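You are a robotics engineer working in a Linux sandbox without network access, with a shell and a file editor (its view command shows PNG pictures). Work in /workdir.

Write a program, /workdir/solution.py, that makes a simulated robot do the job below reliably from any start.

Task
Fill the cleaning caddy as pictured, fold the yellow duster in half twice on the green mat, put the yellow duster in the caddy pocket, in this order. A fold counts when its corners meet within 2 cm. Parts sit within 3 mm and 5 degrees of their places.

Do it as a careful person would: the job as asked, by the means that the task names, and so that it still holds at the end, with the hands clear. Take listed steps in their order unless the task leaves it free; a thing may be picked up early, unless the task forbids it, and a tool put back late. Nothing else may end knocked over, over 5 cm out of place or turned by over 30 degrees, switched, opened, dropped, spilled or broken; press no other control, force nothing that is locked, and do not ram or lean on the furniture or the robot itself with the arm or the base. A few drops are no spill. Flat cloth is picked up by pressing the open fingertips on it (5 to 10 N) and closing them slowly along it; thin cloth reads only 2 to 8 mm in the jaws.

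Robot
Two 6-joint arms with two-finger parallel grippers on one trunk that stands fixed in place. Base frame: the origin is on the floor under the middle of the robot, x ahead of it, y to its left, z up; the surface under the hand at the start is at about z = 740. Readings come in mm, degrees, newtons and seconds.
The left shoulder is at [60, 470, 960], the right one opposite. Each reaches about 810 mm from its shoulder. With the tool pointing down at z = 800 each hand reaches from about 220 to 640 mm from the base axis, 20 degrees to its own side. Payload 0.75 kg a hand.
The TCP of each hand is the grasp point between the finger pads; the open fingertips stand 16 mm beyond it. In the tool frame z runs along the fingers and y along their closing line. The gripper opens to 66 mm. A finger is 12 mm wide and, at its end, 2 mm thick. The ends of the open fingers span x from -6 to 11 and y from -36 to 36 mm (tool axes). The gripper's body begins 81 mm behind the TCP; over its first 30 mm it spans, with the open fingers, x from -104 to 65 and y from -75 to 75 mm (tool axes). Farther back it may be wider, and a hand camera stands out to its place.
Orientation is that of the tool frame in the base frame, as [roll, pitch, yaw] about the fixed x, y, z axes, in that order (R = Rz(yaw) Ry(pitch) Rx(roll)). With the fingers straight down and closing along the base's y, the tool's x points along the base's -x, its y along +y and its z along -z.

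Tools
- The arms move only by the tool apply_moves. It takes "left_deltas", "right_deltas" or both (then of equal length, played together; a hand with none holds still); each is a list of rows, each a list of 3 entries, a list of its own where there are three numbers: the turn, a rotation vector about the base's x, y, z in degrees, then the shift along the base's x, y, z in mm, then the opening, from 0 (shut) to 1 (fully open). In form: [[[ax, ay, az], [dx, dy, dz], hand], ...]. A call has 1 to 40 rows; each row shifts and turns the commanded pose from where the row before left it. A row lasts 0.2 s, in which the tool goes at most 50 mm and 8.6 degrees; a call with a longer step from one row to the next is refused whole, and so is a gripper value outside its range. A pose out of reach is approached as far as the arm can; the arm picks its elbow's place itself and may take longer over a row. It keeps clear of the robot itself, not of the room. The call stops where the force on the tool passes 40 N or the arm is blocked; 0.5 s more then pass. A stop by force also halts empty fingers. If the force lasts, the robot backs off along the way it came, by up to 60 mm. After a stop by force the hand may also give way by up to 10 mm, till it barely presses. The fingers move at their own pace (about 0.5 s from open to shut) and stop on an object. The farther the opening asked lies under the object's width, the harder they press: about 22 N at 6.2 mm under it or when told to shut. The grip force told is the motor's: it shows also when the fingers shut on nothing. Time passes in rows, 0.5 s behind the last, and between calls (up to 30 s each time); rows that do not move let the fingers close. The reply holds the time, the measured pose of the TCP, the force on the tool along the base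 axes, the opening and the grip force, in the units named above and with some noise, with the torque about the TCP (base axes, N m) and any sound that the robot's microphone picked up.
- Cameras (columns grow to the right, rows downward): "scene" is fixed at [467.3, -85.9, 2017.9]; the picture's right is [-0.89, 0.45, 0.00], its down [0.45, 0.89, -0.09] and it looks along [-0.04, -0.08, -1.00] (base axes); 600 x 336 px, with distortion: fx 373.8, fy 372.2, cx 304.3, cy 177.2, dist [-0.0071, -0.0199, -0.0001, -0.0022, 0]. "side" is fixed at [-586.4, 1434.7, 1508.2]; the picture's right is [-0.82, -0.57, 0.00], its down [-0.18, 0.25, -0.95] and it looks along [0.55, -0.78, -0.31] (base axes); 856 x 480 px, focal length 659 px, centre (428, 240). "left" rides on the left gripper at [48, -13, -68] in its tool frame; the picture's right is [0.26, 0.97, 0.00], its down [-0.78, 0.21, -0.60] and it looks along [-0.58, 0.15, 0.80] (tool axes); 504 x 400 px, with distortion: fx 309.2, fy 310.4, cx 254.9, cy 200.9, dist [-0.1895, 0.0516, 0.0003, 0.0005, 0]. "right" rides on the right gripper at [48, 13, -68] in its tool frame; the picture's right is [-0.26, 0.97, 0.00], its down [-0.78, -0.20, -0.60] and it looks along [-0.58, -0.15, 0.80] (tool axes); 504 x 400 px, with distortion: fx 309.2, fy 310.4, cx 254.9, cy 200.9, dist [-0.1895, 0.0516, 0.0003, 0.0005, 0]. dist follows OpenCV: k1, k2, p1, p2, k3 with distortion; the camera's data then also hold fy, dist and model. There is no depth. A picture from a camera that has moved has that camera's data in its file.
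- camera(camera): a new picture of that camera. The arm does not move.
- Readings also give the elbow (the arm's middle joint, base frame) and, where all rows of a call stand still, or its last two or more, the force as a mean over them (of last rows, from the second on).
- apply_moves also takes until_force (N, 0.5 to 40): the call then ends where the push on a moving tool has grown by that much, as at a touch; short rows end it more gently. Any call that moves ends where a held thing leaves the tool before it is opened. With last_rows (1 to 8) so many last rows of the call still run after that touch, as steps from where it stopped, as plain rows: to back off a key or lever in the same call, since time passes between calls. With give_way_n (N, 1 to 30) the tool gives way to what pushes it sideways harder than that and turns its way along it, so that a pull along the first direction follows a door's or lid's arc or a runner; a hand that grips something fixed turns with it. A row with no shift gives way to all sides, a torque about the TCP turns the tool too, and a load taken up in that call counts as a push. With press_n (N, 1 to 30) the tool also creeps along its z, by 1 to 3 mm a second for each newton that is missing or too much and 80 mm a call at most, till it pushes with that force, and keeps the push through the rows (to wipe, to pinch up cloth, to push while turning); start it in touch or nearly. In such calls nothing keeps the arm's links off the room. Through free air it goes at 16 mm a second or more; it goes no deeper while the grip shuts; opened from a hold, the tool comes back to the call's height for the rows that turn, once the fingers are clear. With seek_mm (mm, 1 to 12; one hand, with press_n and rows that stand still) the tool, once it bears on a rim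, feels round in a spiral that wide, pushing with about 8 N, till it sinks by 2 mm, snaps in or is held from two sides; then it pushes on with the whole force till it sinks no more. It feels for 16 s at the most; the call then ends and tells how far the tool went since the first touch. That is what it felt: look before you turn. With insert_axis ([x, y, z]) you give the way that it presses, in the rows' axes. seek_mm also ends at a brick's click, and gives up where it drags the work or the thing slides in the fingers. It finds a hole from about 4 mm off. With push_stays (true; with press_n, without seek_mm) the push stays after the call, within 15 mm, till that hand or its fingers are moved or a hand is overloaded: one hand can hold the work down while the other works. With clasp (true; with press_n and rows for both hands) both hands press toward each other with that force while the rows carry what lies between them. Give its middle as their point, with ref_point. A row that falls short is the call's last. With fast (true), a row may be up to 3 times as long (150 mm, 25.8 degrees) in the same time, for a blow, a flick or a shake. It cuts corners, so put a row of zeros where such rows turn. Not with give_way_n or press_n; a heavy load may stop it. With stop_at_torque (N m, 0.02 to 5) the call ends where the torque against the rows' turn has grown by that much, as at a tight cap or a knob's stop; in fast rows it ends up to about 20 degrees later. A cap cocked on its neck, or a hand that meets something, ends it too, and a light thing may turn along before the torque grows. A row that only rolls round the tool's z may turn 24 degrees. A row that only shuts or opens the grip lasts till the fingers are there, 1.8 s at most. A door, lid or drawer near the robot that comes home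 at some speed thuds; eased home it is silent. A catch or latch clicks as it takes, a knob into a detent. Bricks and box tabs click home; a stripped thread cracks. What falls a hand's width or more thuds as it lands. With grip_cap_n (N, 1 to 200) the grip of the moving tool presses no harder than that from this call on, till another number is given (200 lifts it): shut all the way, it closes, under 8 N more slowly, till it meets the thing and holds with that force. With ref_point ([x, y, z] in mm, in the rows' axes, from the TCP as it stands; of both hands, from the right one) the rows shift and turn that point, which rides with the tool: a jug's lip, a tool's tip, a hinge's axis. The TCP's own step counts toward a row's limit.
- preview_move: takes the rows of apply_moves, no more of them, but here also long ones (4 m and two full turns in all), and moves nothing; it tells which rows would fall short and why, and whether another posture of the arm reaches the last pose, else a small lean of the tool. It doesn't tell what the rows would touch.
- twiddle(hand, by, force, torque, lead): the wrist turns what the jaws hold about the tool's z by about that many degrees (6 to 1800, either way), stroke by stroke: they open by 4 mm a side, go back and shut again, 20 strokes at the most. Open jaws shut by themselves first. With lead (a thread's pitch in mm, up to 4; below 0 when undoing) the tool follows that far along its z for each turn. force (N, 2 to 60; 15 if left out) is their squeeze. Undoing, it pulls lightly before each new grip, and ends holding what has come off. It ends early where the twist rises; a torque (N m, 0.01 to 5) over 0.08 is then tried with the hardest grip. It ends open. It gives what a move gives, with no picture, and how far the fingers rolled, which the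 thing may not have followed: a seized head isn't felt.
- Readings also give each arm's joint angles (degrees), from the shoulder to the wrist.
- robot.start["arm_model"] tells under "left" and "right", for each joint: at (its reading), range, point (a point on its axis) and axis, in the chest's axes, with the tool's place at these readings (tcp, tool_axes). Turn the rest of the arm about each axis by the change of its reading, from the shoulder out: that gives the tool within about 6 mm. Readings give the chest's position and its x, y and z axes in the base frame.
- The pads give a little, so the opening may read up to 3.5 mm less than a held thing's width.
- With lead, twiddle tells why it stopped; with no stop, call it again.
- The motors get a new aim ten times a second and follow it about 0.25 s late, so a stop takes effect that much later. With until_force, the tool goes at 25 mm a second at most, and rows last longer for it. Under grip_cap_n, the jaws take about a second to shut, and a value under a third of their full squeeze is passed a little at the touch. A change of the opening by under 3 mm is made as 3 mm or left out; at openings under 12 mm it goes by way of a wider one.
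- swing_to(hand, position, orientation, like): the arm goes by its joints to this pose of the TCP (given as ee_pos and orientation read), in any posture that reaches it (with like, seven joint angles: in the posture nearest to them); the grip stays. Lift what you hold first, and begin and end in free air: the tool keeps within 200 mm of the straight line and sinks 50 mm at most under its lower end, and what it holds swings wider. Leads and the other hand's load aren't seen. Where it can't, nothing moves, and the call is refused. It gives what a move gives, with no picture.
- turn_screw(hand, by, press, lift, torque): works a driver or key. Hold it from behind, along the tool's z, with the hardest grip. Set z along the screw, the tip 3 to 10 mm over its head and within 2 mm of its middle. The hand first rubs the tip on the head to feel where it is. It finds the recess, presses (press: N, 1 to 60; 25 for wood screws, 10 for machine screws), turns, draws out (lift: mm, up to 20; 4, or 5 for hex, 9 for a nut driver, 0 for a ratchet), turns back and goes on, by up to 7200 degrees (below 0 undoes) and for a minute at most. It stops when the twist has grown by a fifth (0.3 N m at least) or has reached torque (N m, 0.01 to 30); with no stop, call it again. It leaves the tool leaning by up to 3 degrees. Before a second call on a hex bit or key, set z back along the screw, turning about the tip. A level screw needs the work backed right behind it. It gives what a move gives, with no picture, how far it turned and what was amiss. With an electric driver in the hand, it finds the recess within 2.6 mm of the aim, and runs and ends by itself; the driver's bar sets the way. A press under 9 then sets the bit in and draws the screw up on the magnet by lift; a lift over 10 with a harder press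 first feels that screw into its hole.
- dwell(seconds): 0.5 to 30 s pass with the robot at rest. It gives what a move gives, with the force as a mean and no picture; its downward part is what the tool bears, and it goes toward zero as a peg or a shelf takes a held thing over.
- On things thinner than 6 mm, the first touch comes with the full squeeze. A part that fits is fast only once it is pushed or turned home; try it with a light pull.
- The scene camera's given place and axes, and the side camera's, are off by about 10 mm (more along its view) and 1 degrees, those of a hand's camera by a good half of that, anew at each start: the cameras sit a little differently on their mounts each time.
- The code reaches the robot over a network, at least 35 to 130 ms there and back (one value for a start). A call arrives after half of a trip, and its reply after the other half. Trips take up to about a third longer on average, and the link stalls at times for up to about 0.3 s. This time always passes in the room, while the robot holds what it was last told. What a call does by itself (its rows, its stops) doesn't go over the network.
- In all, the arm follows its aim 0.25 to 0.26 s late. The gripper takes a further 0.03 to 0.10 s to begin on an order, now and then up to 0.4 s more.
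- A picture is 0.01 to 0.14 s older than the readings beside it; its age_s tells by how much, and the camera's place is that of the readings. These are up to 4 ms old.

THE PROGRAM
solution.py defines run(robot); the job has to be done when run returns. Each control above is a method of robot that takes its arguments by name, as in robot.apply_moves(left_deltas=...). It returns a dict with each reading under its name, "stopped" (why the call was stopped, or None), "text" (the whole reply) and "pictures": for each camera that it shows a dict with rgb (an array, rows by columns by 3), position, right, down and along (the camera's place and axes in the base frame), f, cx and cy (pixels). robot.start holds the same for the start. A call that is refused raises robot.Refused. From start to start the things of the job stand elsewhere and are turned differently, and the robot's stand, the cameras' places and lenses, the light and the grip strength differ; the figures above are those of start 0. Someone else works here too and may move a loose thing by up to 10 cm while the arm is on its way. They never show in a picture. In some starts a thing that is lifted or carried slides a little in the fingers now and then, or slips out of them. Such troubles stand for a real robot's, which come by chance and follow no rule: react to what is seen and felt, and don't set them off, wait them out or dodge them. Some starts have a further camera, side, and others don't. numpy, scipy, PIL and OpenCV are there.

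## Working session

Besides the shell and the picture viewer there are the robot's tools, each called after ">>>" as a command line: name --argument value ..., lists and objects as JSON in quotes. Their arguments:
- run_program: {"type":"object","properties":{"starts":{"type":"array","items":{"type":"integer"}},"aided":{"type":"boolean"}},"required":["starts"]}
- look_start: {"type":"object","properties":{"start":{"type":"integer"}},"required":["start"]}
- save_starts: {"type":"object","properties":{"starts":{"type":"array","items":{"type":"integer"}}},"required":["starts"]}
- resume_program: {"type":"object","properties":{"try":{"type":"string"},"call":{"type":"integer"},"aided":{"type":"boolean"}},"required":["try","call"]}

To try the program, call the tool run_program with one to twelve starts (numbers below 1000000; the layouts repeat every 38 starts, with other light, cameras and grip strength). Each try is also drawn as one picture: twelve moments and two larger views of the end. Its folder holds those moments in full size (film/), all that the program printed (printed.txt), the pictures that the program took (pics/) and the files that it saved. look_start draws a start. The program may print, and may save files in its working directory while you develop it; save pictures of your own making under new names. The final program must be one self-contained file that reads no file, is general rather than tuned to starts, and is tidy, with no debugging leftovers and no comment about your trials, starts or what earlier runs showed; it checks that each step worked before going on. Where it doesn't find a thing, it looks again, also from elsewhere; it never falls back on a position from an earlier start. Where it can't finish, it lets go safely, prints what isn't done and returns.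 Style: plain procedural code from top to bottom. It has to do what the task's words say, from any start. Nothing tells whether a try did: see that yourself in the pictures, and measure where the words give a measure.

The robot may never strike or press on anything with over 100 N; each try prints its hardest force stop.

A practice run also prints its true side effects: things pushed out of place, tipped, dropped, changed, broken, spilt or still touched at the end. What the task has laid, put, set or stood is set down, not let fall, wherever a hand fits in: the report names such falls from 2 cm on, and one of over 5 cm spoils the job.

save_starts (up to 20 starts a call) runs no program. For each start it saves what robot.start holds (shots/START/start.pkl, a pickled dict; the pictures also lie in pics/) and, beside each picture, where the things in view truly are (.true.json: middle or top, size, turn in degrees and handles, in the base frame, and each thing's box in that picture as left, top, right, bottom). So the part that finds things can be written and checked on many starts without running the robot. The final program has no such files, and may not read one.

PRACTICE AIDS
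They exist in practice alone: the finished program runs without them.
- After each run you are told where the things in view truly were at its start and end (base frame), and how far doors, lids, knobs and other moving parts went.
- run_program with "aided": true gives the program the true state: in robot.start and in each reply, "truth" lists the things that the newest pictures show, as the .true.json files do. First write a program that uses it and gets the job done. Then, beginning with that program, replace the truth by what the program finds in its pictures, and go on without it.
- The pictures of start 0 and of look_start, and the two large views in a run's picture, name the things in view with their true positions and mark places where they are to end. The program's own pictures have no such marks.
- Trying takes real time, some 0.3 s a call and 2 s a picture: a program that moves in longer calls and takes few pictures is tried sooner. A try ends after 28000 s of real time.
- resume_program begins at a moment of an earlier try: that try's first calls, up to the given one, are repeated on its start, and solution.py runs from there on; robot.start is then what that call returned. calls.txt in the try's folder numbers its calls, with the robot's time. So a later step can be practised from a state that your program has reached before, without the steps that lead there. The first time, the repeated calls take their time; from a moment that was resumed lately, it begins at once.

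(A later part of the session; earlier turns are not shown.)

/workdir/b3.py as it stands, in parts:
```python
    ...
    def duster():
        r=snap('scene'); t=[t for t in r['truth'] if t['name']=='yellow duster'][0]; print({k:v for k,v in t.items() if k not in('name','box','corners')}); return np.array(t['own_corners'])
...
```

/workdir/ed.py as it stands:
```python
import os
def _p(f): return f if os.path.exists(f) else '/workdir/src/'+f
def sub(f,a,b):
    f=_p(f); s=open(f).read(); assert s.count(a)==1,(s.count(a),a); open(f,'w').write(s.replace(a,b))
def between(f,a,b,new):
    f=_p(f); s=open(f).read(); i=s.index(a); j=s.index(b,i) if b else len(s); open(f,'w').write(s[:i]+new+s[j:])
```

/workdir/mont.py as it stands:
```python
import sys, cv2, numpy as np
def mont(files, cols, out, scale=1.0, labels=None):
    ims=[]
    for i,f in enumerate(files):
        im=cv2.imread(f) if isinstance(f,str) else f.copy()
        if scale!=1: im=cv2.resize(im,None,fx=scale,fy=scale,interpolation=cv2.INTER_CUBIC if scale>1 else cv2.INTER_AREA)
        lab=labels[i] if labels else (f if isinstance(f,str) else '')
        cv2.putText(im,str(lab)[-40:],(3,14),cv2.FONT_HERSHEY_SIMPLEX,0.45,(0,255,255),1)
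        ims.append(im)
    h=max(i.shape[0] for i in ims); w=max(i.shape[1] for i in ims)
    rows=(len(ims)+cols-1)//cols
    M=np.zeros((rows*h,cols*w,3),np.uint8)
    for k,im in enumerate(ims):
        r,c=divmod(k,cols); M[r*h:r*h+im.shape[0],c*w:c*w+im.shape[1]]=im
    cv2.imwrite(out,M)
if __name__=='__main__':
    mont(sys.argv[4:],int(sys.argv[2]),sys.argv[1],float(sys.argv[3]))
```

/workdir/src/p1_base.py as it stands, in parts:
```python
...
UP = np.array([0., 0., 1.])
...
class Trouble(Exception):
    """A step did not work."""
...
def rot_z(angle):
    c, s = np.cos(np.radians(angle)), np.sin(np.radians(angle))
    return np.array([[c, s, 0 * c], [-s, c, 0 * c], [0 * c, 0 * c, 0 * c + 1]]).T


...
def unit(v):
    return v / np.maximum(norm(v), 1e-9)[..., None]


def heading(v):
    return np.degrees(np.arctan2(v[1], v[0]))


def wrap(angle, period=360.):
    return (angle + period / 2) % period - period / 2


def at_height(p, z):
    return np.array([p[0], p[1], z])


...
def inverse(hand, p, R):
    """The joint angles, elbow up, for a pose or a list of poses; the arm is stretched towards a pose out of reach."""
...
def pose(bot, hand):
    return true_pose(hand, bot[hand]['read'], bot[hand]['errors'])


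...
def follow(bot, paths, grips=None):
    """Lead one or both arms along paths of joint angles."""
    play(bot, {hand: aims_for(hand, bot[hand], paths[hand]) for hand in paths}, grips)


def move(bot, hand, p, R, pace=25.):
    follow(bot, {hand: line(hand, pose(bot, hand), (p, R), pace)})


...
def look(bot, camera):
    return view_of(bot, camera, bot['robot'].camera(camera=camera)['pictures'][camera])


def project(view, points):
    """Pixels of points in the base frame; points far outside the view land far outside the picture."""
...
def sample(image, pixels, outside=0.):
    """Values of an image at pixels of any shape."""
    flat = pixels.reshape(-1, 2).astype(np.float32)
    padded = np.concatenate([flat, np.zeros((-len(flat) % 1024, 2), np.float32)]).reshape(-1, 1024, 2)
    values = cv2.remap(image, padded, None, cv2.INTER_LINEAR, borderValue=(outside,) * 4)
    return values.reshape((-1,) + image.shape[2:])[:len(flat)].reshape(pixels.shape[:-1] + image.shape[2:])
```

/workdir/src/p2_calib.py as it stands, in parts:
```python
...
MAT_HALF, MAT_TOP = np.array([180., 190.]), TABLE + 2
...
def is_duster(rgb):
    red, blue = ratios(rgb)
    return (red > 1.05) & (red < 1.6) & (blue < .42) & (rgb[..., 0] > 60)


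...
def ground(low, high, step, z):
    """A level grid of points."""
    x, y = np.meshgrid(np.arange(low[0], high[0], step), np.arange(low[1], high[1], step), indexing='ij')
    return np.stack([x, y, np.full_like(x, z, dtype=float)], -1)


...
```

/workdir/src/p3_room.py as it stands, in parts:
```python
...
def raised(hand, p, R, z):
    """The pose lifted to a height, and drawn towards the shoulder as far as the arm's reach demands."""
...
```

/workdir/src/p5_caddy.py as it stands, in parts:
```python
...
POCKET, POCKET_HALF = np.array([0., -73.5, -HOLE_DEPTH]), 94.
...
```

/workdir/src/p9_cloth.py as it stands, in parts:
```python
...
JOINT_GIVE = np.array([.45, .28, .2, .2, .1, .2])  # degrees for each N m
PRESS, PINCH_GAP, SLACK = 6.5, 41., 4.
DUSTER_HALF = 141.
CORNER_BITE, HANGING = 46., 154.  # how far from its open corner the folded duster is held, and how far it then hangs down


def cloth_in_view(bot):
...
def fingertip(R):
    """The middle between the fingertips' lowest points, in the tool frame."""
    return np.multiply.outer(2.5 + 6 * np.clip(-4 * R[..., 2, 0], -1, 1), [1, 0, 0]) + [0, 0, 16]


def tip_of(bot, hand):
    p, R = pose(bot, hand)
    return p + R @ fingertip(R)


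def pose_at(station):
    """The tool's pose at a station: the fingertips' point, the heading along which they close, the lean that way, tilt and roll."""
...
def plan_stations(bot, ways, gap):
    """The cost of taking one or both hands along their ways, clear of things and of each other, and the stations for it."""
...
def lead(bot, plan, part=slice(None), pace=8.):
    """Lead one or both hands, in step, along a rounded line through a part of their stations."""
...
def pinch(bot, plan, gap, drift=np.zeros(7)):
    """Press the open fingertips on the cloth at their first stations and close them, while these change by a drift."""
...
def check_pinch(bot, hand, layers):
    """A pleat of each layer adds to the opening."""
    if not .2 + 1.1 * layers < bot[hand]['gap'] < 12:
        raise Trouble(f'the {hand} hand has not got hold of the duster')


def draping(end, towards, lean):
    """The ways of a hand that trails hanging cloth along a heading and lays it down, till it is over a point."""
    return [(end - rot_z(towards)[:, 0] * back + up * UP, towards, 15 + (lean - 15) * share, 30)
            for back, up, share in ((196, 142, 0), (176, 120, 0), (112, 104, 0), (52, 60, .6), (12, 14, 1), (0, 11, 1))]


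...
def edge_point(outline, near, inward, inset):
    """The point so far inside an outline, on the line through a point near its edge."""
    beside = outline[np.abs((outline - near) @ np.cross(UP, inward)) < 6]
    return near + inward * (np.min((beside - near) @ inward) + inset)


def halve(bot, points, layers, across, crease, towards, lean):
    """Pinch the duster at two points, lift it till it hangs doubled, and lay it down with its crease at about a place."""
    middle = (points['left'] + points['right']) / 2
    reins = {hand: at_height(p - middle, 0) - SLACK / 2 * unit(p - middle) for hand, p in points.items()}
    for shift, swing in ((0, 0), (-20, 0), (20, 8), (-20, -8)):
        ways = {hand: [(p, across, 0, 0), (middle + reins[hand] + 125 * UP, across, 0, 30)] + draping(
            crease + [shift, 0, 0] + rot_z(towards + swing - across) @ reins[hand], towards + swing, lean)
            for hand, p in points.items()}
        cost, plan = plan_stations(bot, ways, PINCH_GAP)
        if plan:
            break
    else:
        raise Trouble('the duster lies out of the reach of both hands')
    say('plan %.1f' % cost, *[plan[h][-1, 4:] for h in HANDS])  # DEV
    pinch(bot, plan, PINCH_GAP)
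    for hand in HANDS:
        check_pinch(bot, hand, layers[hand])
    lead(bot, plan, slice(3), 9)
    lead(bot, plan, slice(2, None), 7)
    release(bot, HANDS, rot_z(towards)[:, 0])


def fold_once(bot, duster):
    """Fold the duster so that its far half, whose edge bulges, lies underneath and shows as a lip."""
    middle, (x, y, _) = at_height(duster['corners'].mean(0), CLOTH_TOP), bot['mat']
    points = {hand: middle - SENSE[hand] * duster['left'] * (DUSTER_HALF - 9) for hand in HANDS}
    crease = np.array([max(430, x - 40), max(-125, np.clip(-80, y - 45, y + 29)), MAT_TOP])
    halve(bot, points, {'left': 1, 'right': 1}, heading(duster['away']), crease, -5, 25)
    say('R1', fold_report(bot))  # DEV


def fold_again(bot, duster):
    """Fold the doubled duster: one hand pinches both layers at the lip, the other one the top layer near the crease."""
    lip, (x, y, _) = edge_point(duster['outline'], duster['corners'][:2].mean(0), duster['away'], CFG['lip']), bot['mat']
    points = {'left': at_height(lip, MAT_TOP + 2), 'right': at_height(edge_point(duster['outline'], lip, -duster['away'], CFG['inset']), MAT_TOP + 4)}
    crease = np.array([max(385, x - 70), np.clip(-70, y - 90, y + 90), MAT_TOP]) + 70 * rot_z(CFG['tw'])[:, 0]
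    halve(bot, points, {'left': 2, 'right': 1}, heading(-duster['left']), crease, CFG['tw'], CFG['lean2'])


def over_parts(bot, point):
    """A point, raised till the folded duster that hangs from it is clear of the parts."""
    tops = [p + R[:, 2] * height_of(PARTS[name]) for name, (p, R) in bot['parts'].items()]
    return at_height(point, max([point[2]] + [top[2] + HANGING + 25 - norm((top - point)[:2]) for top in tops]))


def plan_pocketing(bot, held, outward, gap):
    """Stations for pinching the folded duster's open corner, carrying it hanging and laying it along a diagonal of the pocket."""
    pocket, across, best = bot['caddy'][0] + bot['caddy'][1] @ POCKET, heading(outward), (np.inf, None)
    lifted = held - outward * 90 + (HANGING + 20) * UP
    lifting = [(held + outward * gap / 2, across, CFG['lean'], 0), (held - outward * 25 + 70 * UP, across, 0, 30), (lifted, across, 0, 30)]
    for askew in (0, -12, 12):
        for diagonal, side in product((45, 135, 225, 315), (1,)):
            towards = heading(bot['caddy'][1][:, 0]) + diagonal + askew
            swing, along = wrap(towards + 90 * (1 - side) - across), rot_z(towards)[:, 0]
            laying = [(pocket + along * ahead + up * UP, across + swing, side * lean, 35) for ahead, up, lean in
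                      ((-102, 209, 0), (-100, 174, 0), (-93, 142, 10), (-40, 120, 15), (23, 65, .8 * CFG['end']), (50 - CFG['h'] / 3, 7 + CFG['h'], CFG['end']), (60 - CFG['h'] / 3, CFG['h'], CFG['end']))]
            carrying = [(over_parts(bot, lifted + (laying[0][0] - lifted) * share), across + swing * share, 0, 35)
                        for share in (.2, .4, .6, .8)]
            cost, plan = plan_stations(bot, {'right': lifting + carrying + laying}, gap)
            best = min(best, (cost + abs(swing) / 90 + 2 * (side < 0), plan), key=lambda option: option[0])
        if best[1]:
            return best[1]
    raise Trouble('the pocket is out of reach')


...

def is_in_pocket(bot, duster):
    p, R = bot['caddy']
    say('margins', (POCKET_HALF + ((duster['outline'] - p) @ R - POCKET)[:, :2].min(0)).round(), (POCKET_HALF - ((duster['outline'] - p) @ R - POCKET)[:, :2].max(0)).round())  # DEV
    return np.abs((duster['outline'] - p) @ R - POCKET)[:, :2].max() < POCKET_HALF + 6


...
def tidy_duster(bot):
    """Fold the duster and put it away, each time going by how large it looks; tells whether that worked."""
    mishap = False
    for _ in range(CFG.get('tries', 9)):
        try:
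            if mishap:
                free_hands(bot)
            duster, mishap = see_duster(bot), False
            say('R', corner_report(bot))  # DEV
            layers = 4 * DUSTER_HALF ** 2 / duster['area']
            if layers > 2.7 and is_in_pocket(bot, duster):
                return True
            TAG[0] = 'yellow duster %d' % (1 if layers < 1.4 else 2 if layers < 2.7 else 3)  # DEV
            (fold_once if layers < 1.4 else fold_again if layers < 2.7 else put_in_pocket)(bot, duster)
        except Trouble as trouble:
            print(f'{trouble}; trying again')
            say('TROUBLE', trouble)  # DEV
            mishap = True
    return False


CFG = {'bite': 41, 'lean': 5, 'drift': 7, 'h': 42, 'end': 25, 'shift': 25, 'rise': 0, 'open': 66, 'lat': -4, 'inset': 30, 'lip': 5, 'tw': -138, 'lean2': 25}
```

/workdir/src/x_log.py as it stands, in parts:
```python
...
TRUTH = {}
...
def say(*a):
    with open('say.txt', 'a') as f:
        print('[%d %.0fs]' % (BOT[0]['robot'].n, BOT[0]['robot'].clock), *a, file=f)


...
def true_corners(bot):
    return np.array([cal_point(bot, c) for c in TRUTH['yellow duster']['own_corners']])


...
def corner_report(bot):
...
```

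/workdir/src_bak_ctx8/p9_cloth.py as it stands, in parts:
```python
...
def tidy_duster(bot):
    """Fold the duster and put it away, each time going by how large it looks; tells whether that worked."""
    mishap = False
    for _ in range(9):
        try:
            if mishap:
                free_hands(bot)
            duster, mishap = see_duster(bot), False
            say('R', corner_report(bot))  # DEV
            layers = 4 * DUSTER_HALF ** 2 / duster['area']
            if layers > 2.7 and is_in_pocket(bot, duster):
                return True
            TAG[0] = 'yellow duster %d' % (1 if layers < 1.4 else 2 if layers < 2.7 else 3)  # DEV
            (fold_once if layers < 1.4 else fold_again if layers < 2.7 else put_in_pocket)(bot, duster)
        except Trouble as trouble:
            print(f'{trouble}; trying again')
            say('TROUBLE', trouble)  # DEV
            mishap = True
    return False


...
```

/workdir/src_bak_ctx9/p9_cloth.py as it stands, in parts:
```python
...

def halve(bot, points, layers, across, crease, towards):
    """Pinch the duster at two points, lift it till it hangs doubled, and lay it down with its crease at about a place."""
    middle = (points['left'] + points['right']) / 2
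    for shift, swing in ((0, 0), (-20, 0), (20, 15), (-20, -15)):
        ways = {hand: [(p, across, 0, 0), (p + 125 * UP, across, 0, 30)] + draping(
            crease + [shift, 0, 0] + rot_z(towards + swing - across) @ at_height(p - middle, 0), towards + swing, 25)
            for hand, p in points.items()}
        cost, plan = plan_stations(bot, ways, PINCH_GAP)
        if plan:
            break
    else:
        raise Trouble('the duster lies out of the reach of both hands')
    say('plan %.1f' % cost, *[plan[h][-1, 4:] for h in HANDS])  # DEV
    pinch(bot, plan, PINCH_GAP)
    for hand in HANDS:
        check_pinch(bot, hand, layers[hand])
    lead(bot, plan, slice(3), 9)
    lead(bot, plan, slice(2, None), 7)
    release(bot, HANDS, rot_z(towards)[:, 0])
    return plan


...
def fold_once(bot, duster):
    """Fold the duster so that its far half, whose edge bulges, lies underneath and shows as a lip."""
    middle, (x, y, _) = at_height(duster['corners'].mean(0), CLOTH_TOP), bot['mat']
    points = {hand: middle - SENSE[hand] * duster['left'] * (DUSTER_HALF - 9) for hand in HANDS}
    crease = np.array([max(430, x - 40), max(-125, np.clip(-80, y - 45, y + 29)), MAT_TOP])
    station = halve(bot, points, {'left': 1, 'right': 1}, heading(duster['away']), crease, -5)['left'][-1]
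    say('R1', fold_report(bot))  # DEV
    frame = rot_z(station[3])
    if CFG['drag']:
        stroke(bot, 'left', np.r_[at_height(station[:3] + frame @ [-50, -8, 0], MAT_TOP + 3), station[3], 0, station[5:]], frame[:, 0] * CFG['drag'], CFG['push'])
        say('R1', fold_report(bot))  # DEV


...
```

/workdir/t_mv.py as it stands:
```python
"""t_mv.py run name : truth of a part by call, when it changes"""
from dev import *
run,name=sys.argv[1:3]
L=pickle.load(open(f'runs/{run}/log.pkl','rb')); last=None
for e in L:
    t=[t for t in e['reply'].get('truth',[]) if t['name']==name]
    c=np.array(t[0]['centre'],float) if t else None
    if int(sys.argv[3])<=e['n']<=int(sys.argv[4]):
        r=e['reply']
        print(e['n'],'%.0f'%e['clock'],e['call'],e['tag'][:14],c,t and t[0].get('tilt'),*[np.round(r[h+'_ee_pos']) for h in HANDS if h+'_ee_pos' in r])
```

```bash
cd /workdir && cp -r src src_bak_ctx10 && cat > /tmp/e1.py <<'EOF'
from ed import *
f='p9_cloth.py'
sub(f,"""PRESS, PINCH_GAP, SLACK = 6.5, 41., 4.
DUSTER_HALF = 141.
CORNER_BITE, HANGING = 46., 154.  # how far from its open corner the folded duster is held, and how far it then hangs down
""","""PRESS, PINCH_GAP, SLACK = 6.5, 41., 4.
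DUSTER_HALF = 141.
# The folded duster: how far from its open corner it is held, the opening for that, and how far it then hangs down.
CORNER_BITE, CORNER_GAP, HANGING = 41., 51., 154.
""")
sub(f,"""def tip_of(bot, hand):
    p, R = pose(bot, hand)
    return p + R @ fingertip(R)


""","")
sub(f,"def draping(end, towards, lean):","def draping(end, towards):")
sub(f,"15 + (lean - 15) * share","15 + 10 * share")
sub(f,"def halve(bot, points, layers, across, crease, towards, lean):","def halve(bot, points, layers, across, crease, towards):")
sub(f,"((0, 0), (-20, 0), (20, 8), (-20, -8))","((0, 0), (-20, 0), (20, 15), (-20, -15))")
sub(f,"towards + swing, lean)\n","towards + swing)\n")
sub(f,"crease, -5, 25)","crease, -5)")
between(f,"def fold_again","def over_parts",'''def fold_again(bot, duster):
    """Fold the doubled duster: one hand pinches both layers at the lip, the other one the top layer near the crease."""
    lip, (x, y, _) = edge_point(duster['outline'], duster['corners'][:2].mean(0), duster['away'], 5), bot['mat']
    points = {'left': at_height(lip, MAT_TOP + 2),
              'right': at_height(edge_point(duster['outline'], lip, -duster['away'], 30), MAT_TOP + 4)}
    crease = np.array([max(410, x - 25), np.clip(-100, y - 65, y + 110), MAT_TOP])
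    halve(bot, points, {'left': 2, 'right': 1}, heading(duster['left']), crease, 20)


''')
between(f,"def plan_pocketing","def is_in_pocket",'''def plan_pocketing(bot, held, outward, lean):
    """Stations for pinching the folded duster's open corner, carrying it hanging and laying it along the pocket's diagonal."""
    pocket, across, best = bot['caddy'][0] + bot['caddy'][1] @ POCKET, heading(outward), (np.inf, None)
    lifted = held - outward * 90 + (HANGING + 20) * UP
    lifting = [(held + outward * CORNER_GAP / 2, across, lean, 0), (held - outward * 25 + 70 * UP, across, 0, 30),
               (lifted, across, 0, 30)]
    for askew in (0, -12, 12):
        for diagonal in (45, 135, 225, 315):
            towards = heading(bot['caddy'][1][:, 0]) + diagonal + askew
            swing, along = wrap(towards - across), rot_z(towards)[:, 0]
            laying = [(pocket + along * ahead + up * UP, across + swing, slant, 35) for ahead, up, slant in
                      ((-102, 209, 0), (-100, 174, 0), (-93, 142, 10), (-40, 120, 15), (23, 65, 20), (36, 49, 25), (46, 42, 25))]
            carrying = [(over_parts(bot, lifted + (laying[0][0] - lifted) * share), across + swing * share, 0, 35)
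                        for share in (.2, .4, .6, .8)]
            cost, plan = plan_stations(bot, {'right': lifting + carrying + laying}, CORNER_GAP)
            best = min(best, (cost + abs(swing) / 90, plan), key=lambda option: option[0])
        if best[1]:
            return best[1]
    raise Trouble('the pocket is out of reach')


def drop_corner(bot, outward):
    """Open the right hand so that its outer finger leaves the pleated corner room to unfold."""
    p, R = pose(bot, 'right')
    follow(bot, {'right': [inverse('right', p + outward * aside, R) for aside in (15, 25, 25)]}, {'right': [1]})
    move(bot, 'right', *raised('right', p + outward * 25, R, p[2] + 70), 8)


def put_in_pocket(bot, duster):
    """Carry the folded duster by all four corners, so that they stay together."""
    outward = unit(duster['left'] - duster['away'])
    reach = duster['outline'] @ outward
    apex = duster['outline'][reach > reach.max() - 12].mean(0) - 4 * np.cross(UP, outward)
    held = at_height(apex + outward * (reach.max() - apex @ outward - CORNER_BITE), MAT_TOP + 3)
    plan = plan_pocketing(bot, held, outward, min(5 + 3 * bot['misses'], 14))
    say('plan3', plan['right'][-1, 3:].round())  # DEV
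    pinch(bot, plan, CORNER_GAP, np.r_[-outward * CORNER_GAP / 2, 0, 7, 0, 0])
    check_pinch(bot, 'right', 2)
    lead(bot, plan, slice(2))
    view = look(bot, 'right')
    under = at_height(held, MAT_TOP) + ground((-25, -12), (1, 13), 4., 0) @ rot_z(heading(outward)).T
    left_behind = is_duster(sample(view['rgb'], project(view, under))).mean()
    say('under %.2f' % left_behind, (true_corners(bot)[:, 2] - 742).round() if TRUTH else '')  # DEV
    if left_behind > .5:
        bot['misses'] += 1
        lead(bot, {'right': plan['right'][1::-1] + np.r_[6 * UP, 0, 0, 0, 0]})
        drop_corner(bot, outward)
        raise Trouble("the duster's lowest layer was not caught")
    lead(bot, plan, slice(1, 8), 10)
    lead(bot, plan, slice(7, None), 7)
    drop_corner(bot, unit(at_height(plan['right'][-1] - plan['right'][-2], 0)))
    say('R3', corner_report(bot))  # DEV


''')
between(f,"\n\nCFG = ",None,"")
sub(f,"range(CFG.get('tries', 9))","range(9)")
sub(f,"    mishap = False\n    for _ in range(9)","    mishap, bot['misses'] = False, 0\n    for _ in range(9)")
EOF
PYTHONPATH=. python3 /tmp/e1.py && tail -45 src/p9_cloth.py; ls runs | tail -30
```

```text
    left_behind = is_duster(sample(view['rgb'], project(view, under))).mean()
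    say('under %.2f' % left_behind, (true_corners(bot)[:, 2] - 742).round() if TRUTH else '')  # DEV
    if left_behind > .5:
        bot['misses'] += 1
        lead(bot, {'right': plan['right'][1::-1] + np.r_[6 * UP, 0, 0, 0, 0]})
        drop_corner(bot, outward)
        raise Trouble("the duster's lowest layer was not caught")
    lead(bot, plan, slice(1, 8), 10)
    lead(bot, plan, slice(7, None), 7)
    drop_corner(bot, unit(at_height(plan['right'][-1] - plan['right'][-2], 0)))
    say('R3', corner_report(bot))  # DEV


def is_in_pocket(bot, duster):
    p, R = bot['caddy']
    say('margins', (POCKET_HALF + ((duster['outline'] - p) @ R - POCKET)[:, :2].min(0)).round(), (POCKET_HALF - ((duster['outline'] - p) @ R - POCKET)[:, :2].max(0)).round())  # DEV
    return np.abs((duster['outline'] - p) @ R - POCKET)[:, :2].max() < POCKET_HALF + 6


def free_hands(bot):
    """After a mishap: lower what the hands hold of the duster, let go and lift them."""
    low = [hand for hand in HANDS if norm(pose(bot, hand)[0] - parking_pose(hand)[0]) > 50]
    if low:
        release(bot, low, np.zeros(3))


def tidy_duster(bot):
    """Fold the duster and put it away, each time going by how large it looks; tells whether that worked."""
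    mishap, bot['misses'] = False, 0
    for _ in range(9):
        try:
            if mishap:
                free_hands(bot)
            duster, mishap = see_duster(bot), False
            say('R', corner_report(bot))  # DEV
            layers = 4 * DUSTER_HALF ** 2 / duster['area']
            if layers > 2.7 and is_in_pocket(bot, duster):
                return True
            TAG[0] = 'yellow duster %d' % (1 if layers < 1.4 else 2 if layers < 2.7 else 3)  # DEV
            (fold_once if layers < 1.4 else fold_again if layers < 2.7 else put_in_pocket)(bot, duster)
        except Trouble as trouble:
            print(f'{trouble}; trying again')
            say('TROUBLE', trouble)  # DEV
            mishap = True
    return False
043_start2
043_start20
043_start22
043_start4
043_start7
043_start9
044_start0
044_start1
044_start16
044_start19
044_start2
044_start20
044_start22
044_start39
044_start4
044_start7
044_start8
044_start9
045_start0
045_start1
045_start16
045_start19
045_start2
045_start20
045_start22
045_start39
045_start4
045_start7
045_start8
045_start9
```

```bash
cd /workdir && cat runs/035_*start19/say.txt | cut -c1-170 | head -150; cat dev.py | head -60
```

```text
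[2 2s] cfg 46 4 0 25 25 25 0 62
[48 117s] cal 0.16 [ 462.9 -135.9    0.1] leaflet [ 649.7 -131.7  740. ]
[50 122s] caddy score 0.76 [ 532.4 -528.4  766. ] TRUTH [0.7 0.4] tilt 0
[54 134s] caddy [ 530.1 -529.   766.1] 721 0.955617198335645 TRUTH [-1.6 -0.2] tilt 0
[67 154s]    pin key polish bottle [518.7 254.1 741. ] n 658 share 0.82 score 0.53 TRUTH [ 1.9 -0.1] tilt 0
[67 154s]    pin key brush [521.  106.4 741.1] n 517 share 0.81 score 0.62 TRUTH [ 1.3 -0.6] tilt 0
[67 154s]    pin swab tube [450.7 123.7 740.1] n 298 share 0.91 score 0.46 TRUTH [ 1.8 -0.1] tilt 0
[67 154s]    pin fader grease pot [630.2 244.7 740.4] n 380 share 0.93 score 0.63 TRUTH [ 1.8 -0.7] tilt 0
[67 154s]    pin head cleaner bottle [573.3 127.6 740.6] n 438 share 0.85 score 0.60 TRUTH [ 1.5 -0.3] tilt 0
[67 154s]    pin dust blower [382.  119.1 740.3] n 230 share 0.94 score 0.64 TRUTH [1.2 0.4] tilt 0
[67 154s]    pin screen wipes pack [407.9 189.1 740.2] n 434 share 0.90 score 0.75 TRUTH [1.4 0.2] tilt 0
[67 154s]    pin cleaning cassette box [459.8 210.8 740.4] n 474 share 0.90 score 0.57 TRUTH [1.1 0.8] tilt 0
[75 186s] == key polish bottle
[77 191s]    pin key polish bottle [518.7 253.8 740.1] n 138 share 0.96 score 0.45 TRUTH [ 2.  -0.4] tilt 0
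[79 194s]    first [ 2.4 -0.3  1. ]
[79 194s]    grip left key polish bottle tilt 1 [ 2.5  0.  42. ] off [ 2.4 -0.3  1. ]
[82 197s]    marks 117 [ 1.  -0.1 -0.3] [ 0.3  0.2 -0. ]
[85 205s]    held key polish bottle gap 38.8 [0. 0. 0.] [-0.  0.  0.] share 0.87
[87 206s]    held key polish bottle gap 38.8 [ 0.  0. -0.] [-0.  0. -0.] share 0.88
[88 209s]    set [307.9  28.1 742. ] off [ 0.5 -1.2 -0.3] [-0.5  0.3  4.7]
[93 226s]    pin key polish bottle [310.4  28.  742. ] n 153 share 0.89 score 0.54 TRUTH [1.2 1.8] tilt 0
[95 230s]    first [0.3 0.5 0.5]
[95 230s]    grip right key polish bottle tilt 21 [ 2.3  0.  54.9] off [0.3 0.5 0.5]
[98 234s]    marks 153 [ 1.3  0.4 -1.3] [-0.1  0.2  0. ]
[101 239s] TROUBLE stopped in row 6 (right hand): the held thing left the tool; the commanded pose is now the measured one
[109 260s]    pin key polish bottle [282.5 -38.2 761.6] n 310 share 0.30 score 0.19 TRUTH [ -7.8 -24.2] tilt 0
[109 260s]    pin key polish bottle [319.7  29.2 742.2] n 277 share 0.40 score 0.33 TRUTH [7.4 0.9] tilt 0
[113 269s]    pin key polish bottle [380.8  66.3 760.6] n 286 share 0.28 score 0.27 TRUTH [27.3 14.4] tilt 0
[113 269s]    pin key polish bottle [313.1  28.3 741.7] n 279 share 0.81 score 0.54 TRUTH [0.9 0.1] tilt 0
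[116 284s]    pin key polish bottle [313.9  30.2 742.2] n 153 share 0.90 score 0.56 TRUTH [1.6 1.1] tilt 0
[118 287s]    first [ 0.1 -0.1  0.6]
[118 287s]    grip right key polish bottle tilt 21 [ 2.3  0.  54.9] off [ 0.1 -0.1  0.6]
[121 290s]    marks 150 [ 1.4  0.5 -1.3] [-0.3  0.2  0.1]
[124 299s]    held key polish bottle gap 38.8 [-0.3 -0.1  0.4] [ 0.2 -0.1 -0.1] share 0.91
[124 299s]    caddy [-0.8 -0.1  0.1] n 136 share 1.00
[126 301s]    held key polish bottle gap 38.8 [-0. -0. -0.] [ 0. -0. -0.] share 0.94
[126 301s]    caddy [0.2 0.2 0.2] n 138 share 1.00
[132 308s]    IN [0. 0.] [-1.6 -0.  -3.4] [ 0.9 -0.7 -1.5 -0.7] [-1.4 -0.3 -2.4 -0.4] [ 0.1 -0.5 -1.3  1.3] [-0.1 -0.3 -2.5 -4.2] [-0.2 -0.1 -2.7 -4.3]
[133 310s]    down [-0.2  0.7  0.2] [-1.9 -0.8  5. ]
[134 310s]    held key polish bottle gap 38.8 [ 0.3  0.  -0.1] [ 0.   0.2 -0. ] share 0.88
[134 310s]    seated? [-0.4  0.9  0.2] tilt 0.2
[136 315s]    END key polish bottle ([669.0, -488.0, 794.0], 0, 'caddy', [528.0, -528.0, 753.0])
[137 315s]    check key polish bottle n 103 share 0.90
[137 315s]    seated? [ 0.6  0.4 -1.6] tilt 0.2
[137 315s] == contact spray can
[142 328s]    pin contact spray can [264.8 154.5 757.9] n 59 share 0.80 score 0.25 TRUTH [ 15.1 -33.3] tilt 0
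[145 346s]    pin contact spray can [268.2 150.5 758.1] n 146 share 0.04 score 0.12 TRUTH [ 20.9 -35.2] tilt 0
[145 346s]    pin contact spray can [307.9 124.7 757.9] n 136 share 0.32 score 0.31 TRUTH [-11.9  14.6] tilt 0
[145 346s] TROUBLE the contact spray can is not where it was
[153 366s]    pin contact spray can [284.6 148.7 739.9] n 289 share 0.82 score 0.56 TRUTH [0.7 0.9] tilt 0
[156 381s]    pin contact spray can [285.8 151.4 739.5] n 146 share 0.93 score 0.56 TRUTH [1.8 2.8] tilt 0
[158 384s]    first [-0.2  0.4 -0. ]
[158 384s]    grip right contact spray can tilt 31 [ 2.2  0.  98.2] off [-0.2  0.4 -0. ]
[161 387s]    marks 120 [ 1.5  0.6 -1.1] [-0.2  0.4  0.1]
[164 397s]    held contact spray can gap 33.5 [ 0.2  0.  -0. ] [-0.   0.1  0. ] share 0.87
[164 397s]    caddy [-0.2 -0.4 -0. ] n 32 share 1.00
[166 400s]    held contact spray can gap 33.5 [ 0.1  0.1 -0.1] [-0.   0.1  0. ] share 0.87
[166 400s]    caddy [0.3 0.1 0. ] n 43 share 1.00
[172 410s]    IN [0. 0.] [-2.3 -0.1 -1.7] [-1.3  0.4 -3.1 -0.3] [-1.4  0.8 -2.6 -0.3] [ 0.   0.  -2.5  0.9] [ 0.5  0.4 -1.7 -2.7] [ 0.5  0.5 -2.8 -3.2]
[173 411s]    down [ 0.3 -0.3 -0.9] [1.2 0.  2.8]
[174 411s]    held contact spray can gap 33.5 [ 0.2  0.1 -0.1] [-0.   0.1  0. ] share 0.89
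[174 411s]    seated? [-0.4 -0.5 -0.9] tilt 0.4
[176 416s]    END contact spray can ([662.0, -438.0, 798.0], 0, 'caddy', [528.0, -528.0, 753.0])
[177 416s]    check contact spray can n 76 share 0.88
[177 416s]    seated? [-0.2 -0.7 -1.4] tilt 0.4
[177 416s] == key brush
[180 428s]    pin key brush [520.7 106.8 740.1] n 115 share 0.92 score 0.55 TRUTH [ 0.9 -0.3] tilt 0
[182 431s]    first [ 1.7 -1.1 -0.6]
[182 431s]    grip left key brush tilt 10 [ 2.5  0.  74.4] off [ 1.7 -1.1 -0.6]
[185 435s]    marks 91 [ 0.6 -0.2 -0.1] [ 0.3 -0.  -0.1]
[188 440s]    held key brush gap 19.1 [0.  0.1 0.1] [-0.1  0.   0. ] share 0.90
[190 442s]    held key brush gap 19.1 [ 0.1  0.  -0.1] [-0.  0.  0.] share 0.88
[191 444s]    set [307.9  16.1 742. ] off [ 2.9  0.4 -0.7] [ 0.8 -0.7  5.3]
[196 461s]    pin key brush [312.1  17.7 742.1] n 117 share 0.98 score 0.45 TRUTH [1.3 0.9] tilt 0
[198 465s]    first [-0.2 -0.  -0.2]
[198 465s]    grip right key brush tilt 20 [ 2.3  0.  74.9] off [-0.2 -0.  -0.2]
[201 468s]    marks 103 [ 1.3  0.5 -0.6] [-0.2  0.1  0.1]
[204 478s]    held key brush gap 19.6 [-3.1 -0.3 -4.6] [ 0.1 -1.6 -0.1] share 0.88
[204 478s]    caddy [-0.7  0.3 -0.1] n 35 share 0.97
[206 481s]    held key brush gap 19.6 [ 0.1 -0.  -0. ] [ 0.   0.1 -0. ] share 0.88
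[206 481s]    caddy [ 0.1 -0.3 -0.1] n 50 share 0.98
[212 490s]    IN [0. 0.] [ 0.4  0.4 -2.1] [-0.3  0.2 -0.   2.2] [ 0.7  0.6  0.2 -3.2] [ 1.1 -0.8  3.4 -3.1] [-0.3  0.2  0.  -0.5] [-0.7  0.6 -1.2  0.6]
[213 492s]    down [ 0.2  0.  -0.6] [ 0.1 -0.1  3.4]
[214 492s]    held key brush gap 19.6 [ 0. -0.  0.] [ 0.   0.1 -0. ] share 0.83
[214 492s]    seated? [ 0.1 -0.  -0.6] tilt 0.2
[216 497s]    END key brush ([683.0, -584.0, 792.0], 0, 'caddy', [528.0, -528.0, 753.0])
[217 497s]    check key brush n 84 share 0.76
[217 497s]    seated? [ 0.6 -0.2  0.7] tilt 0.0
[217 497s] == swab tube
[220 512s]    pin swab tube [449.7 123.6 739.9] n 107 share 0.90 score 0.42 TRUTH [0.9 0.1] tilt 0
[222 516s]    first [ 2.6 -0.5  0.3]
[222 516s]    grip left swab tube tilt 1 [ 2.5  0.  59. ] off [ 2.6 -0.5  0.3]
[225 518s]    marks 104 [0.3 0.2 0.2] [-0.2 -0.   0. ]
[228 526s]    held swab tube gap 28.3 [ 1.   0.2 -1.6] [-0.3  0.6 -0. ] share 0.49
[230 528s]    held swab tube gap 28.3 [-18.1   0.4   8.7] [ -0.2 -17.8  -0. ] share 0.57
[231 535s]    set [283.9  76.1 740. ] off [  6.6 -11.2  25.1] [ 3.8 -5.4 32.8]
[236 552s]    pin swab tube [284.5  79.5 739.5] n 108 share 0.93 score 0.43 TRUTH [1.6 1.3] tilt 0
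[238 556s]    first [ 0.5 -0.5 -0.1]
[238 556s]    grip right swab tube tilt 21 [ 2.3  0.  76.9] off [ 0.5 -0.5 -0.1]
[241 559s]    marks 105 [ 0.3  0.7 -0.3] [-0.4 -0.1  0.2]
[244 569s]    held swab tube gap 28.6 [ 0.1 -0.2 -0. ] [ 0.1  0.2 -0. ] share 0.90
[244 569s]    caddy [ 0.2  0.6 -0. ] n 68 share 0.88
[246 572s]    held swab tube gap 28.6 [ 0.2  0.  -0.1] [ 0.   0.2 -0. ] share 0.89
[246 572s]    caddy [0.4 0.1 0.1] n 88 share 1.00
[252 582s]    IN [0. 0.] [-0.   0.3 -0.8] [ 0.1  0.2 -0.3  1.6] [ 0.6  0.8  0.3 -2.3] [0.3 0.5 1.2 1.9] [-0.3  0.7  0.4  0.6] [-1.1  0.5 -0.5  0.6]
[253 584s]    down [-1.1  0.6 -0.4] [-3.7  0.2  1.9]
[254 584s]    held swab tube gap 28.6 [-0.2 -0.   0.1] [ 0.  -0.3 -0. ] share 0.82
[254 584s]    seated? [-1.2  0.5 -0.3] tilt 0.3
[256 589s]    END swab tube ([675.0, -538.0, 788.0], 0, 'caddy', [527.0, -528.0, 753.0])
[257 589s]    check swab tube n 73 share 0.96
[257 589s]    seated? [-0.8  1.1 -1.4] tilt 0.5
[257 589s] == fader grease pot
[260 603s]    pin fader grease pot [630.3 244.6 739.8] n 99 share 0.98 score 0.62 TRUTH [ 1.9 -0.8] tilt 0
[262 607s]    first [ 3.2 -0.4  0.5]
[265 609s]    grip left fader grease pot tilt 10 [ 2.5  0.  38.4] off [ 2.2 -0.6  2.6]
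[268 612s]    marks 96 [-0.4  0.2 -1.9] [ 0.4 -0.2 -0.1]
[271 620s]    held fader grease pot gap 41.3 [-0.1  0.   2.3] [-0.  -0.7  0. ] share 0.90
[273 622s]    held fader grease pot gap 41.3 [-0.   0.   0.1] [ 0.1  0.1 -0. ] share 0.93
[274 624s]    set [283.9  88.1 740. ] off [ 0.9 -1.6 -1.5] [ 0.5 -0.6  2. ]
[279 643s]    pin fader grease pot [285.1  88.  739.7] n 100 share 0.92 score 0.50 TRUTH [1.4 1.2] tilt 0
[281 646s]    first [-0.7  0.3  0.6]
[281 646s]    grip right fader grease pot tilt 10 [ 2.5  0.  42.4] off [-0.7  0.3  0.6]
[283 649s] TROUBLE the fingers missed the fader grease pot
[291 671s]    pin fader grease pot [296.2 152.  761.4] n 182 share 0.41 score 0.65 TRUTH [4.3 2.1] tilt 0
[291 671s]    pin fader grease pot [314.6 157.9 740. ] n 178 share 0.94 score 0.55 TRUTH [1.1 1.1] tilt 0
[294 687s]    pin fader grease pot [315.  158.5 739.5] n 100 share 0.95 score 0.55 TRUTH [1.4 1.6] tilt 0
[296 690s]    first [ 0.1 -0.7  1.1]
[296 690s]    grip right fader grease pot tilt 30 [ 2.2  0.  43.2] off [ 0.1 -0.7  1.1]
[299 693s]    marks 99 [ 0.8  0.3 -0.9] [-0.1  0.3  0.1]
[302 704s]    held fader grease pot gap 41.4 [ 0.2 -0.2 -0.1] [ 0.2  0.4 -0.1] share 0.86
[302 704s]    caddy [-0.3 -0.4 -0.1] n 95 share 1.00
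[304 707s]    held fader grease pot gap 41.4 [-0. -0. -0.] [ 0.1 -0.1 -0. ] share 0.84
[304 707s]    caddy [0.  0.4 0.2] n 121 share 1.00
[310 716s]    IN [0. 0.] [-2.1  0.6 -0.3] [-0.5  0.   0.6  1. ] [-1.4  0.1 -0.4  0.5] [-1.  -0.1  0.9  0.7] [ 0.  -0.9  1.3 -3.6] [ 0.4 -1.1  0.9 -3.5]
[311 717s]    down [-0.7  0.4  3.1] [1.1 0.8 2. ]
[312 717s]    held fader grease pot gap 41.4 [-0.4  0.   0.1] [-0.  -0.4  0. ] share 0.79
[312 717s]    seated? [-0.2  0.3  3.2] tilt 0.6
[314 722s]    END fader grease pot ([612.0, -500.0, 769.0], 0, 'caddy', [527.0, -528.0, 753.0])
[315 722s]    check fader grease pot n 65 share 0.94
[315 722s]    seated? [-0.   0.1 -0.5] tilt 0.2
[315 722s] == head cleaner bottle
[318 736s]    pin head cleaner bottle [572.8 128.  740.1] n 107 share 0.95 score 0.53 TRUTH [0.7 0.1] tilt 0
[320 740s]    first [ 1.5 -0.1 -0.6]
[320 740s]    grip left head cleaner bottle tilt 11 [ 2.5  0.  38.4] off [ 1.5 -0.1 -0.6]
[323 744s]    marks 91 [-0.1  0.2 -0.2] [-0.2 -0.1  0. ]
[326 749s]    held head cleaner bottle gap 25.4 [-0. -0.  0.] [ 0. -0. -0.] share 0.97
[328 751s]    held head cleaner bottle gap 25.4 [ 0.  0. -0.] [ 0.  0. -0.] share 0.97
[329 753s]    set [307.9  16.1 742. ] off [ 2.  -0.3 -0.4] [0.9 1.1 6.3]
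[334 773s]    pin head cleaner bottle [310.6  16.5 741.9] n 104 share 0.83 score 0.44 TRUTH [0.7 1.4] tilt 0
[336 777s]    first [-0.8 -0.3 -0. ]
"""offline helpers: exec the src parts into one namespace"""
import glob,pickle,json,sys,numpy as np,cv2
np.set_printoptions(precision=2,suppress=True,linewidth=200)
for f in sorted(glob.glob('/workdir/src/p*.py')): exec(compile(open(f).read(),f,'exec'),globals())
from mont import mont
def fakebot():
    return {'gains':{},**{h:dict(errors=0*ERROR_SPREAD,gap=66.) for h in HANDS}}
def bgr(v): return np.clip(v['rgb'][...,::-1],0,255).astype(np.uint8).copy()
def dots(im,uv,col=(0,0,255),s=1,r=1):
    for u in np.asarray(uv).reshape(-1,2):
        if np.all(np.abs(u)<3000): cv2.circle(im,(int(round((u[0]+.5)*s*16-8)),int(round((u[1]+.5)*s*16-8))),int(r*16),col,-1,cv2.LINE_AA,4)
    return im
def shot(s,cam='scene'):
    st=pickle.load(open(f'/workdir/shots/{s}/start.pkl','rb'))
    T={}
    for c in ('scene','left','right','side'):
        try:
            for t in json.load(open(f'/workdir/shots/{s}/pics/000_{c}.true.json'))['things']: T[t['name']]=t
        except FileNotFoundError: pass
    return (view_of(fakebot(),cam,st['pictures'][cam]) if cam in st['pictures'] else None),T
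def load(run):
    """views (with calibration as it was at the end) and truth of a logged run"""
    L=pickle.load(open(f'/workdir/runs/{run}/log.pkl','rb')); bot=fakebot(); V=[]; T={}
    for e in L:
        if 'bot' in e:
            for h in HANDS: bot[h]['errors']=np.r_[e['bot'][h]['errors'],np.zeros(5)][:17]
            bot['mat']=e['mat']
    for e in L:
        for t in e['reply'].get('truth',[]): T.setdefault(t['name'],t)
        if e['call']=='camera':
            c=e['kw']['camera']
            for h in HANDS: bot[h]['gap']=float(e['bot'][h]['gap'])
            v=view_of(bot,c,e['reply']['pictures'][c]); v['tag']=e['tag']; v['n']=e['n']; v['truth']={t['name']:t for t in e['reply'].get('truth',[])}; V.append(v)
    return bot,V,T,L
def load8(s):
    """run 008 recalibrated with the present code (cached)"""
    import os
    bot,V,T,L=load(f'008_start{s}'); f=f'/workdir/v/cal8_{s}.pkl'
    if not os.path.exists(f):
        calibrate(bot,[v for v in V if v['tag']=='mat'],bot['mat']); pickle.dump(bot,open(f,'wb'))
    bot=pickle.load(open(f,'rb')); bot['gains']={}
    for v in V:
        if v['camera'] in HANDS: place_camera(v,bot[v['camera']]['errors'])
    return bot,V,T
NAMES=['contact spray can','key polish bottle','swab tube','key brush','head cleaner bottle','fader grease pot','dust blower','cleaning cassette box','screen wipes pack']
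def to_cal(bot,T,c):
    """truth point -> calibrated frame"""
    return at_height(bot['mat'],0)+rot_z(bot['mat'][2])@(np.array(c,float)-at_height(T['green mat']['top'],0))
def views9(run,tags=None):
    """views of a logged run with the state at the time"""
    L=pickle.load(open(f'/workdir/runs/{run}/log.pkl','rb')); V=[]; last=None
    for e in L:
        if e['call']=='camera' and (tags is None or e['tag'].startswith(tags)):
            bot=pickle.loads(e['state']); c=e['kw']['camera']
            v=view_of(bot,c,e['reply']['pictures'][c]); v.update(tag=e['tag'],n=e['n'],bot=bot,truth={t['name']:t for t in e['reply'].get('truth',[])}); V.append(v)
    return V
def say(*a): pass
def truth_off(*a): return ''
TAG=['']
def truth_of(*a): return ''
```

```bash
cd /workdir && cat t_m.py; python3 t_m.py v/a.png 3 1 035_start19:225,228,230,236 035_start19:279 035_start19:283 2>&1 | tail -3; python3 t_mv.py 035_start19 "swab tube" 220 236; grep -h "held" runs/03[3-6]_*/say.txt | awk '{ if ($NF<0.7) print }' | cut -c1-150 | head -40
```

```text
"""t_m.py out cols scale run:n1,n2.. : montage of logged pictures (n<0 counts from the end; 'a' all after tag)"""
from dev import *
out,cols,scale=sys.argv[1],int(sys.argv[2]),float(sys.argv[3]); ims=[];lab=[]
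for a in sys.argv[4:]:
    run,ns=a.split(':'); L=[e for e in pickle.load(open(f'runs/{run}/log.pkl','rb')) if e['call']=='camera']
    if ns[0].isalpha(): E=[e for e in L if e['tag'].startswith(ns) and e['kw']['camera']!='scene']
    else: E=[L[int(n)] if int(n)<0 else [e for e in L if e['n']==int(n)][0] for n in ns.split(',')]
    for e in E:
        c=e['kw']['camera']; ims.append(e['reply']['pictures'][c]['rgb'][...,::-1].copy()); lab.append(f"{run[4:]} {e['n']} {c}")
mont(ims,cols,out,scale,lab)
    else: E=[L[int(n)] if int(n)<0 else [e for e in L if e['n']==int(n)][0] for n in ns.split(',')]
                                        ~~~~~~~~~~~~~~~~~~~~~~~~~~~~~~~~^^^
IndexError: list index out of range
220 512 camera pick swab tube [446. 125. 782.] 0
221 513 apply_moves pick swab tube [446. 125. 782.] 0 [446. 122. 874.] [ 268. -616. 1020.]
222 516 apply_moves pick swab tube [446. 125. 782.] 0 [449. 124. 799.] [ 268. -616. 1020.]
223 517 apply_moves pick swab tube [449. 125. 782.] 0 [449. 125. 797.] [ 268. -616. 1020.]
224 518 apply_moves pick swab tube [449. 125. 782.] 0 [449. 125. 797.] [ 267. -616. 1020.]
225 518 camera pick swab tube [449. 125. 782.] 0
226 521 apply_moves pick swab tube [449. 126. 871.] 0 [449. 126. 886.] [ 267. -616. 1020.]
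227 526 apply_moves set swab tube [283.  75. 782.] 0 [285.  74. 836.] [ 267. -616. 1020.]
228 526 camera set swab tube [283.  75. 782.] 0
229 528 apply_moves set swab tube [286.  70. 783.] 8 [290.  65. 836.] [ 267. -616. 1021.]
230 528 camera set swab tube [286.  69. 783.] 8
231 535 apply_moves set swab tube [284.  72. 784.] 10 [290.  63. 834.] [ 267. -616. 1021.]
232 537 apply_moves set swab tube [280.  79. 783.] 0 [285.  73. 806.] [ 267. -616. 1021.]
233 539 apply_moves set swab tube [280.  79. 782.] 0 [287.  74. 865.] [ 267. -616. 1021.]
234 546 apply_moves pick swab tube [280.  79. 782.] 0 [ 270.  614. 1020.] [ 267. -616. 1021.]
235 552 apply_moves pick swab tube [280.  79. 782.] 0 [ 270.  614. 1020.] [260.  24. 859.]
236 552 camera pick swab tube [280.  79. 782.] 0
[228 526s]    held swab tube gap 28.3 [ 1.   0.2 -1.6] [-0.3  0.6 -0. ] share 0.49
[230 528s]    held swab tube gap 28.3 [-18.1   0.4   8.7] [ -0.2 -17.8  -0. ] share 0.57
[92 221s]    held key polish bottle gap 38.7 [2.9 0.3 5.8] [-0.3  1.8  0.1] share 0.66
[120 260s]    held key polish bottle gap 38.7 [ 0.8  0.2 -0. ] [-0.1  0.7  0.1] share 0.69
[298 603s]    held head cleaner bottle gap 14.2 [-0.8  0.2 -1.1] [-0.1 -1.7 -0. ] share 0.46
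[300 606s]    held head cleaner bottle gap 14.6 [1.5 0.  1.5] [0.  1.3 0. ] share 0.52
[371 734s]    held dust blower gap 28.1 [-0.2 -0.9 -1.3] [ 0.8 -3.1 -0.2] share 0.64
[119 222s]    held cleaning cassette box gap 12.6 [-0.5 -0.  -0.1] [-0.  -0.5 -0. ] share 0.68
[130 240s]    held cleaning cassette box gap 12.6 [-4.5  0.  -4.1] [-0.  -6.4  0. ] share 0.59
```

```bash
cd /workdir && python3 t_m.py v/a.png 3 1 035_start19:225,228,230,279 2>&1 | tail -3; grep -h "held" runs/0[1-3]*_*/say.txt | awk '{ if ($NF<0.62) print }' | wc -l;  grep -h "held" runs/0[1-3]*_*/say.txt | wc -l; grep "held" runs/03[3-6]_*/say.txt | awk '{ if ($NF<0.7) print }' | cut -c1-40
```

```text
102
2153
runs/035_start19/say.txt:[228 526s]    h
runs/035_start19/say.txt:[230 528s]    h
runs/035_start20/say.txt:[92 221s]    he
runs/035_start20/say.txt:[120 260s]    h
runs/035_start20/say.txt:[298 603s]    h
runs/035_start20/say.txt:[300 606s]    h
runs/035_start4/say.txt:[371 734s]    he
runs/036_start13/say.txt:[119 222s]    h
runs/036_start13/say.txt:[130 240s]    h
```

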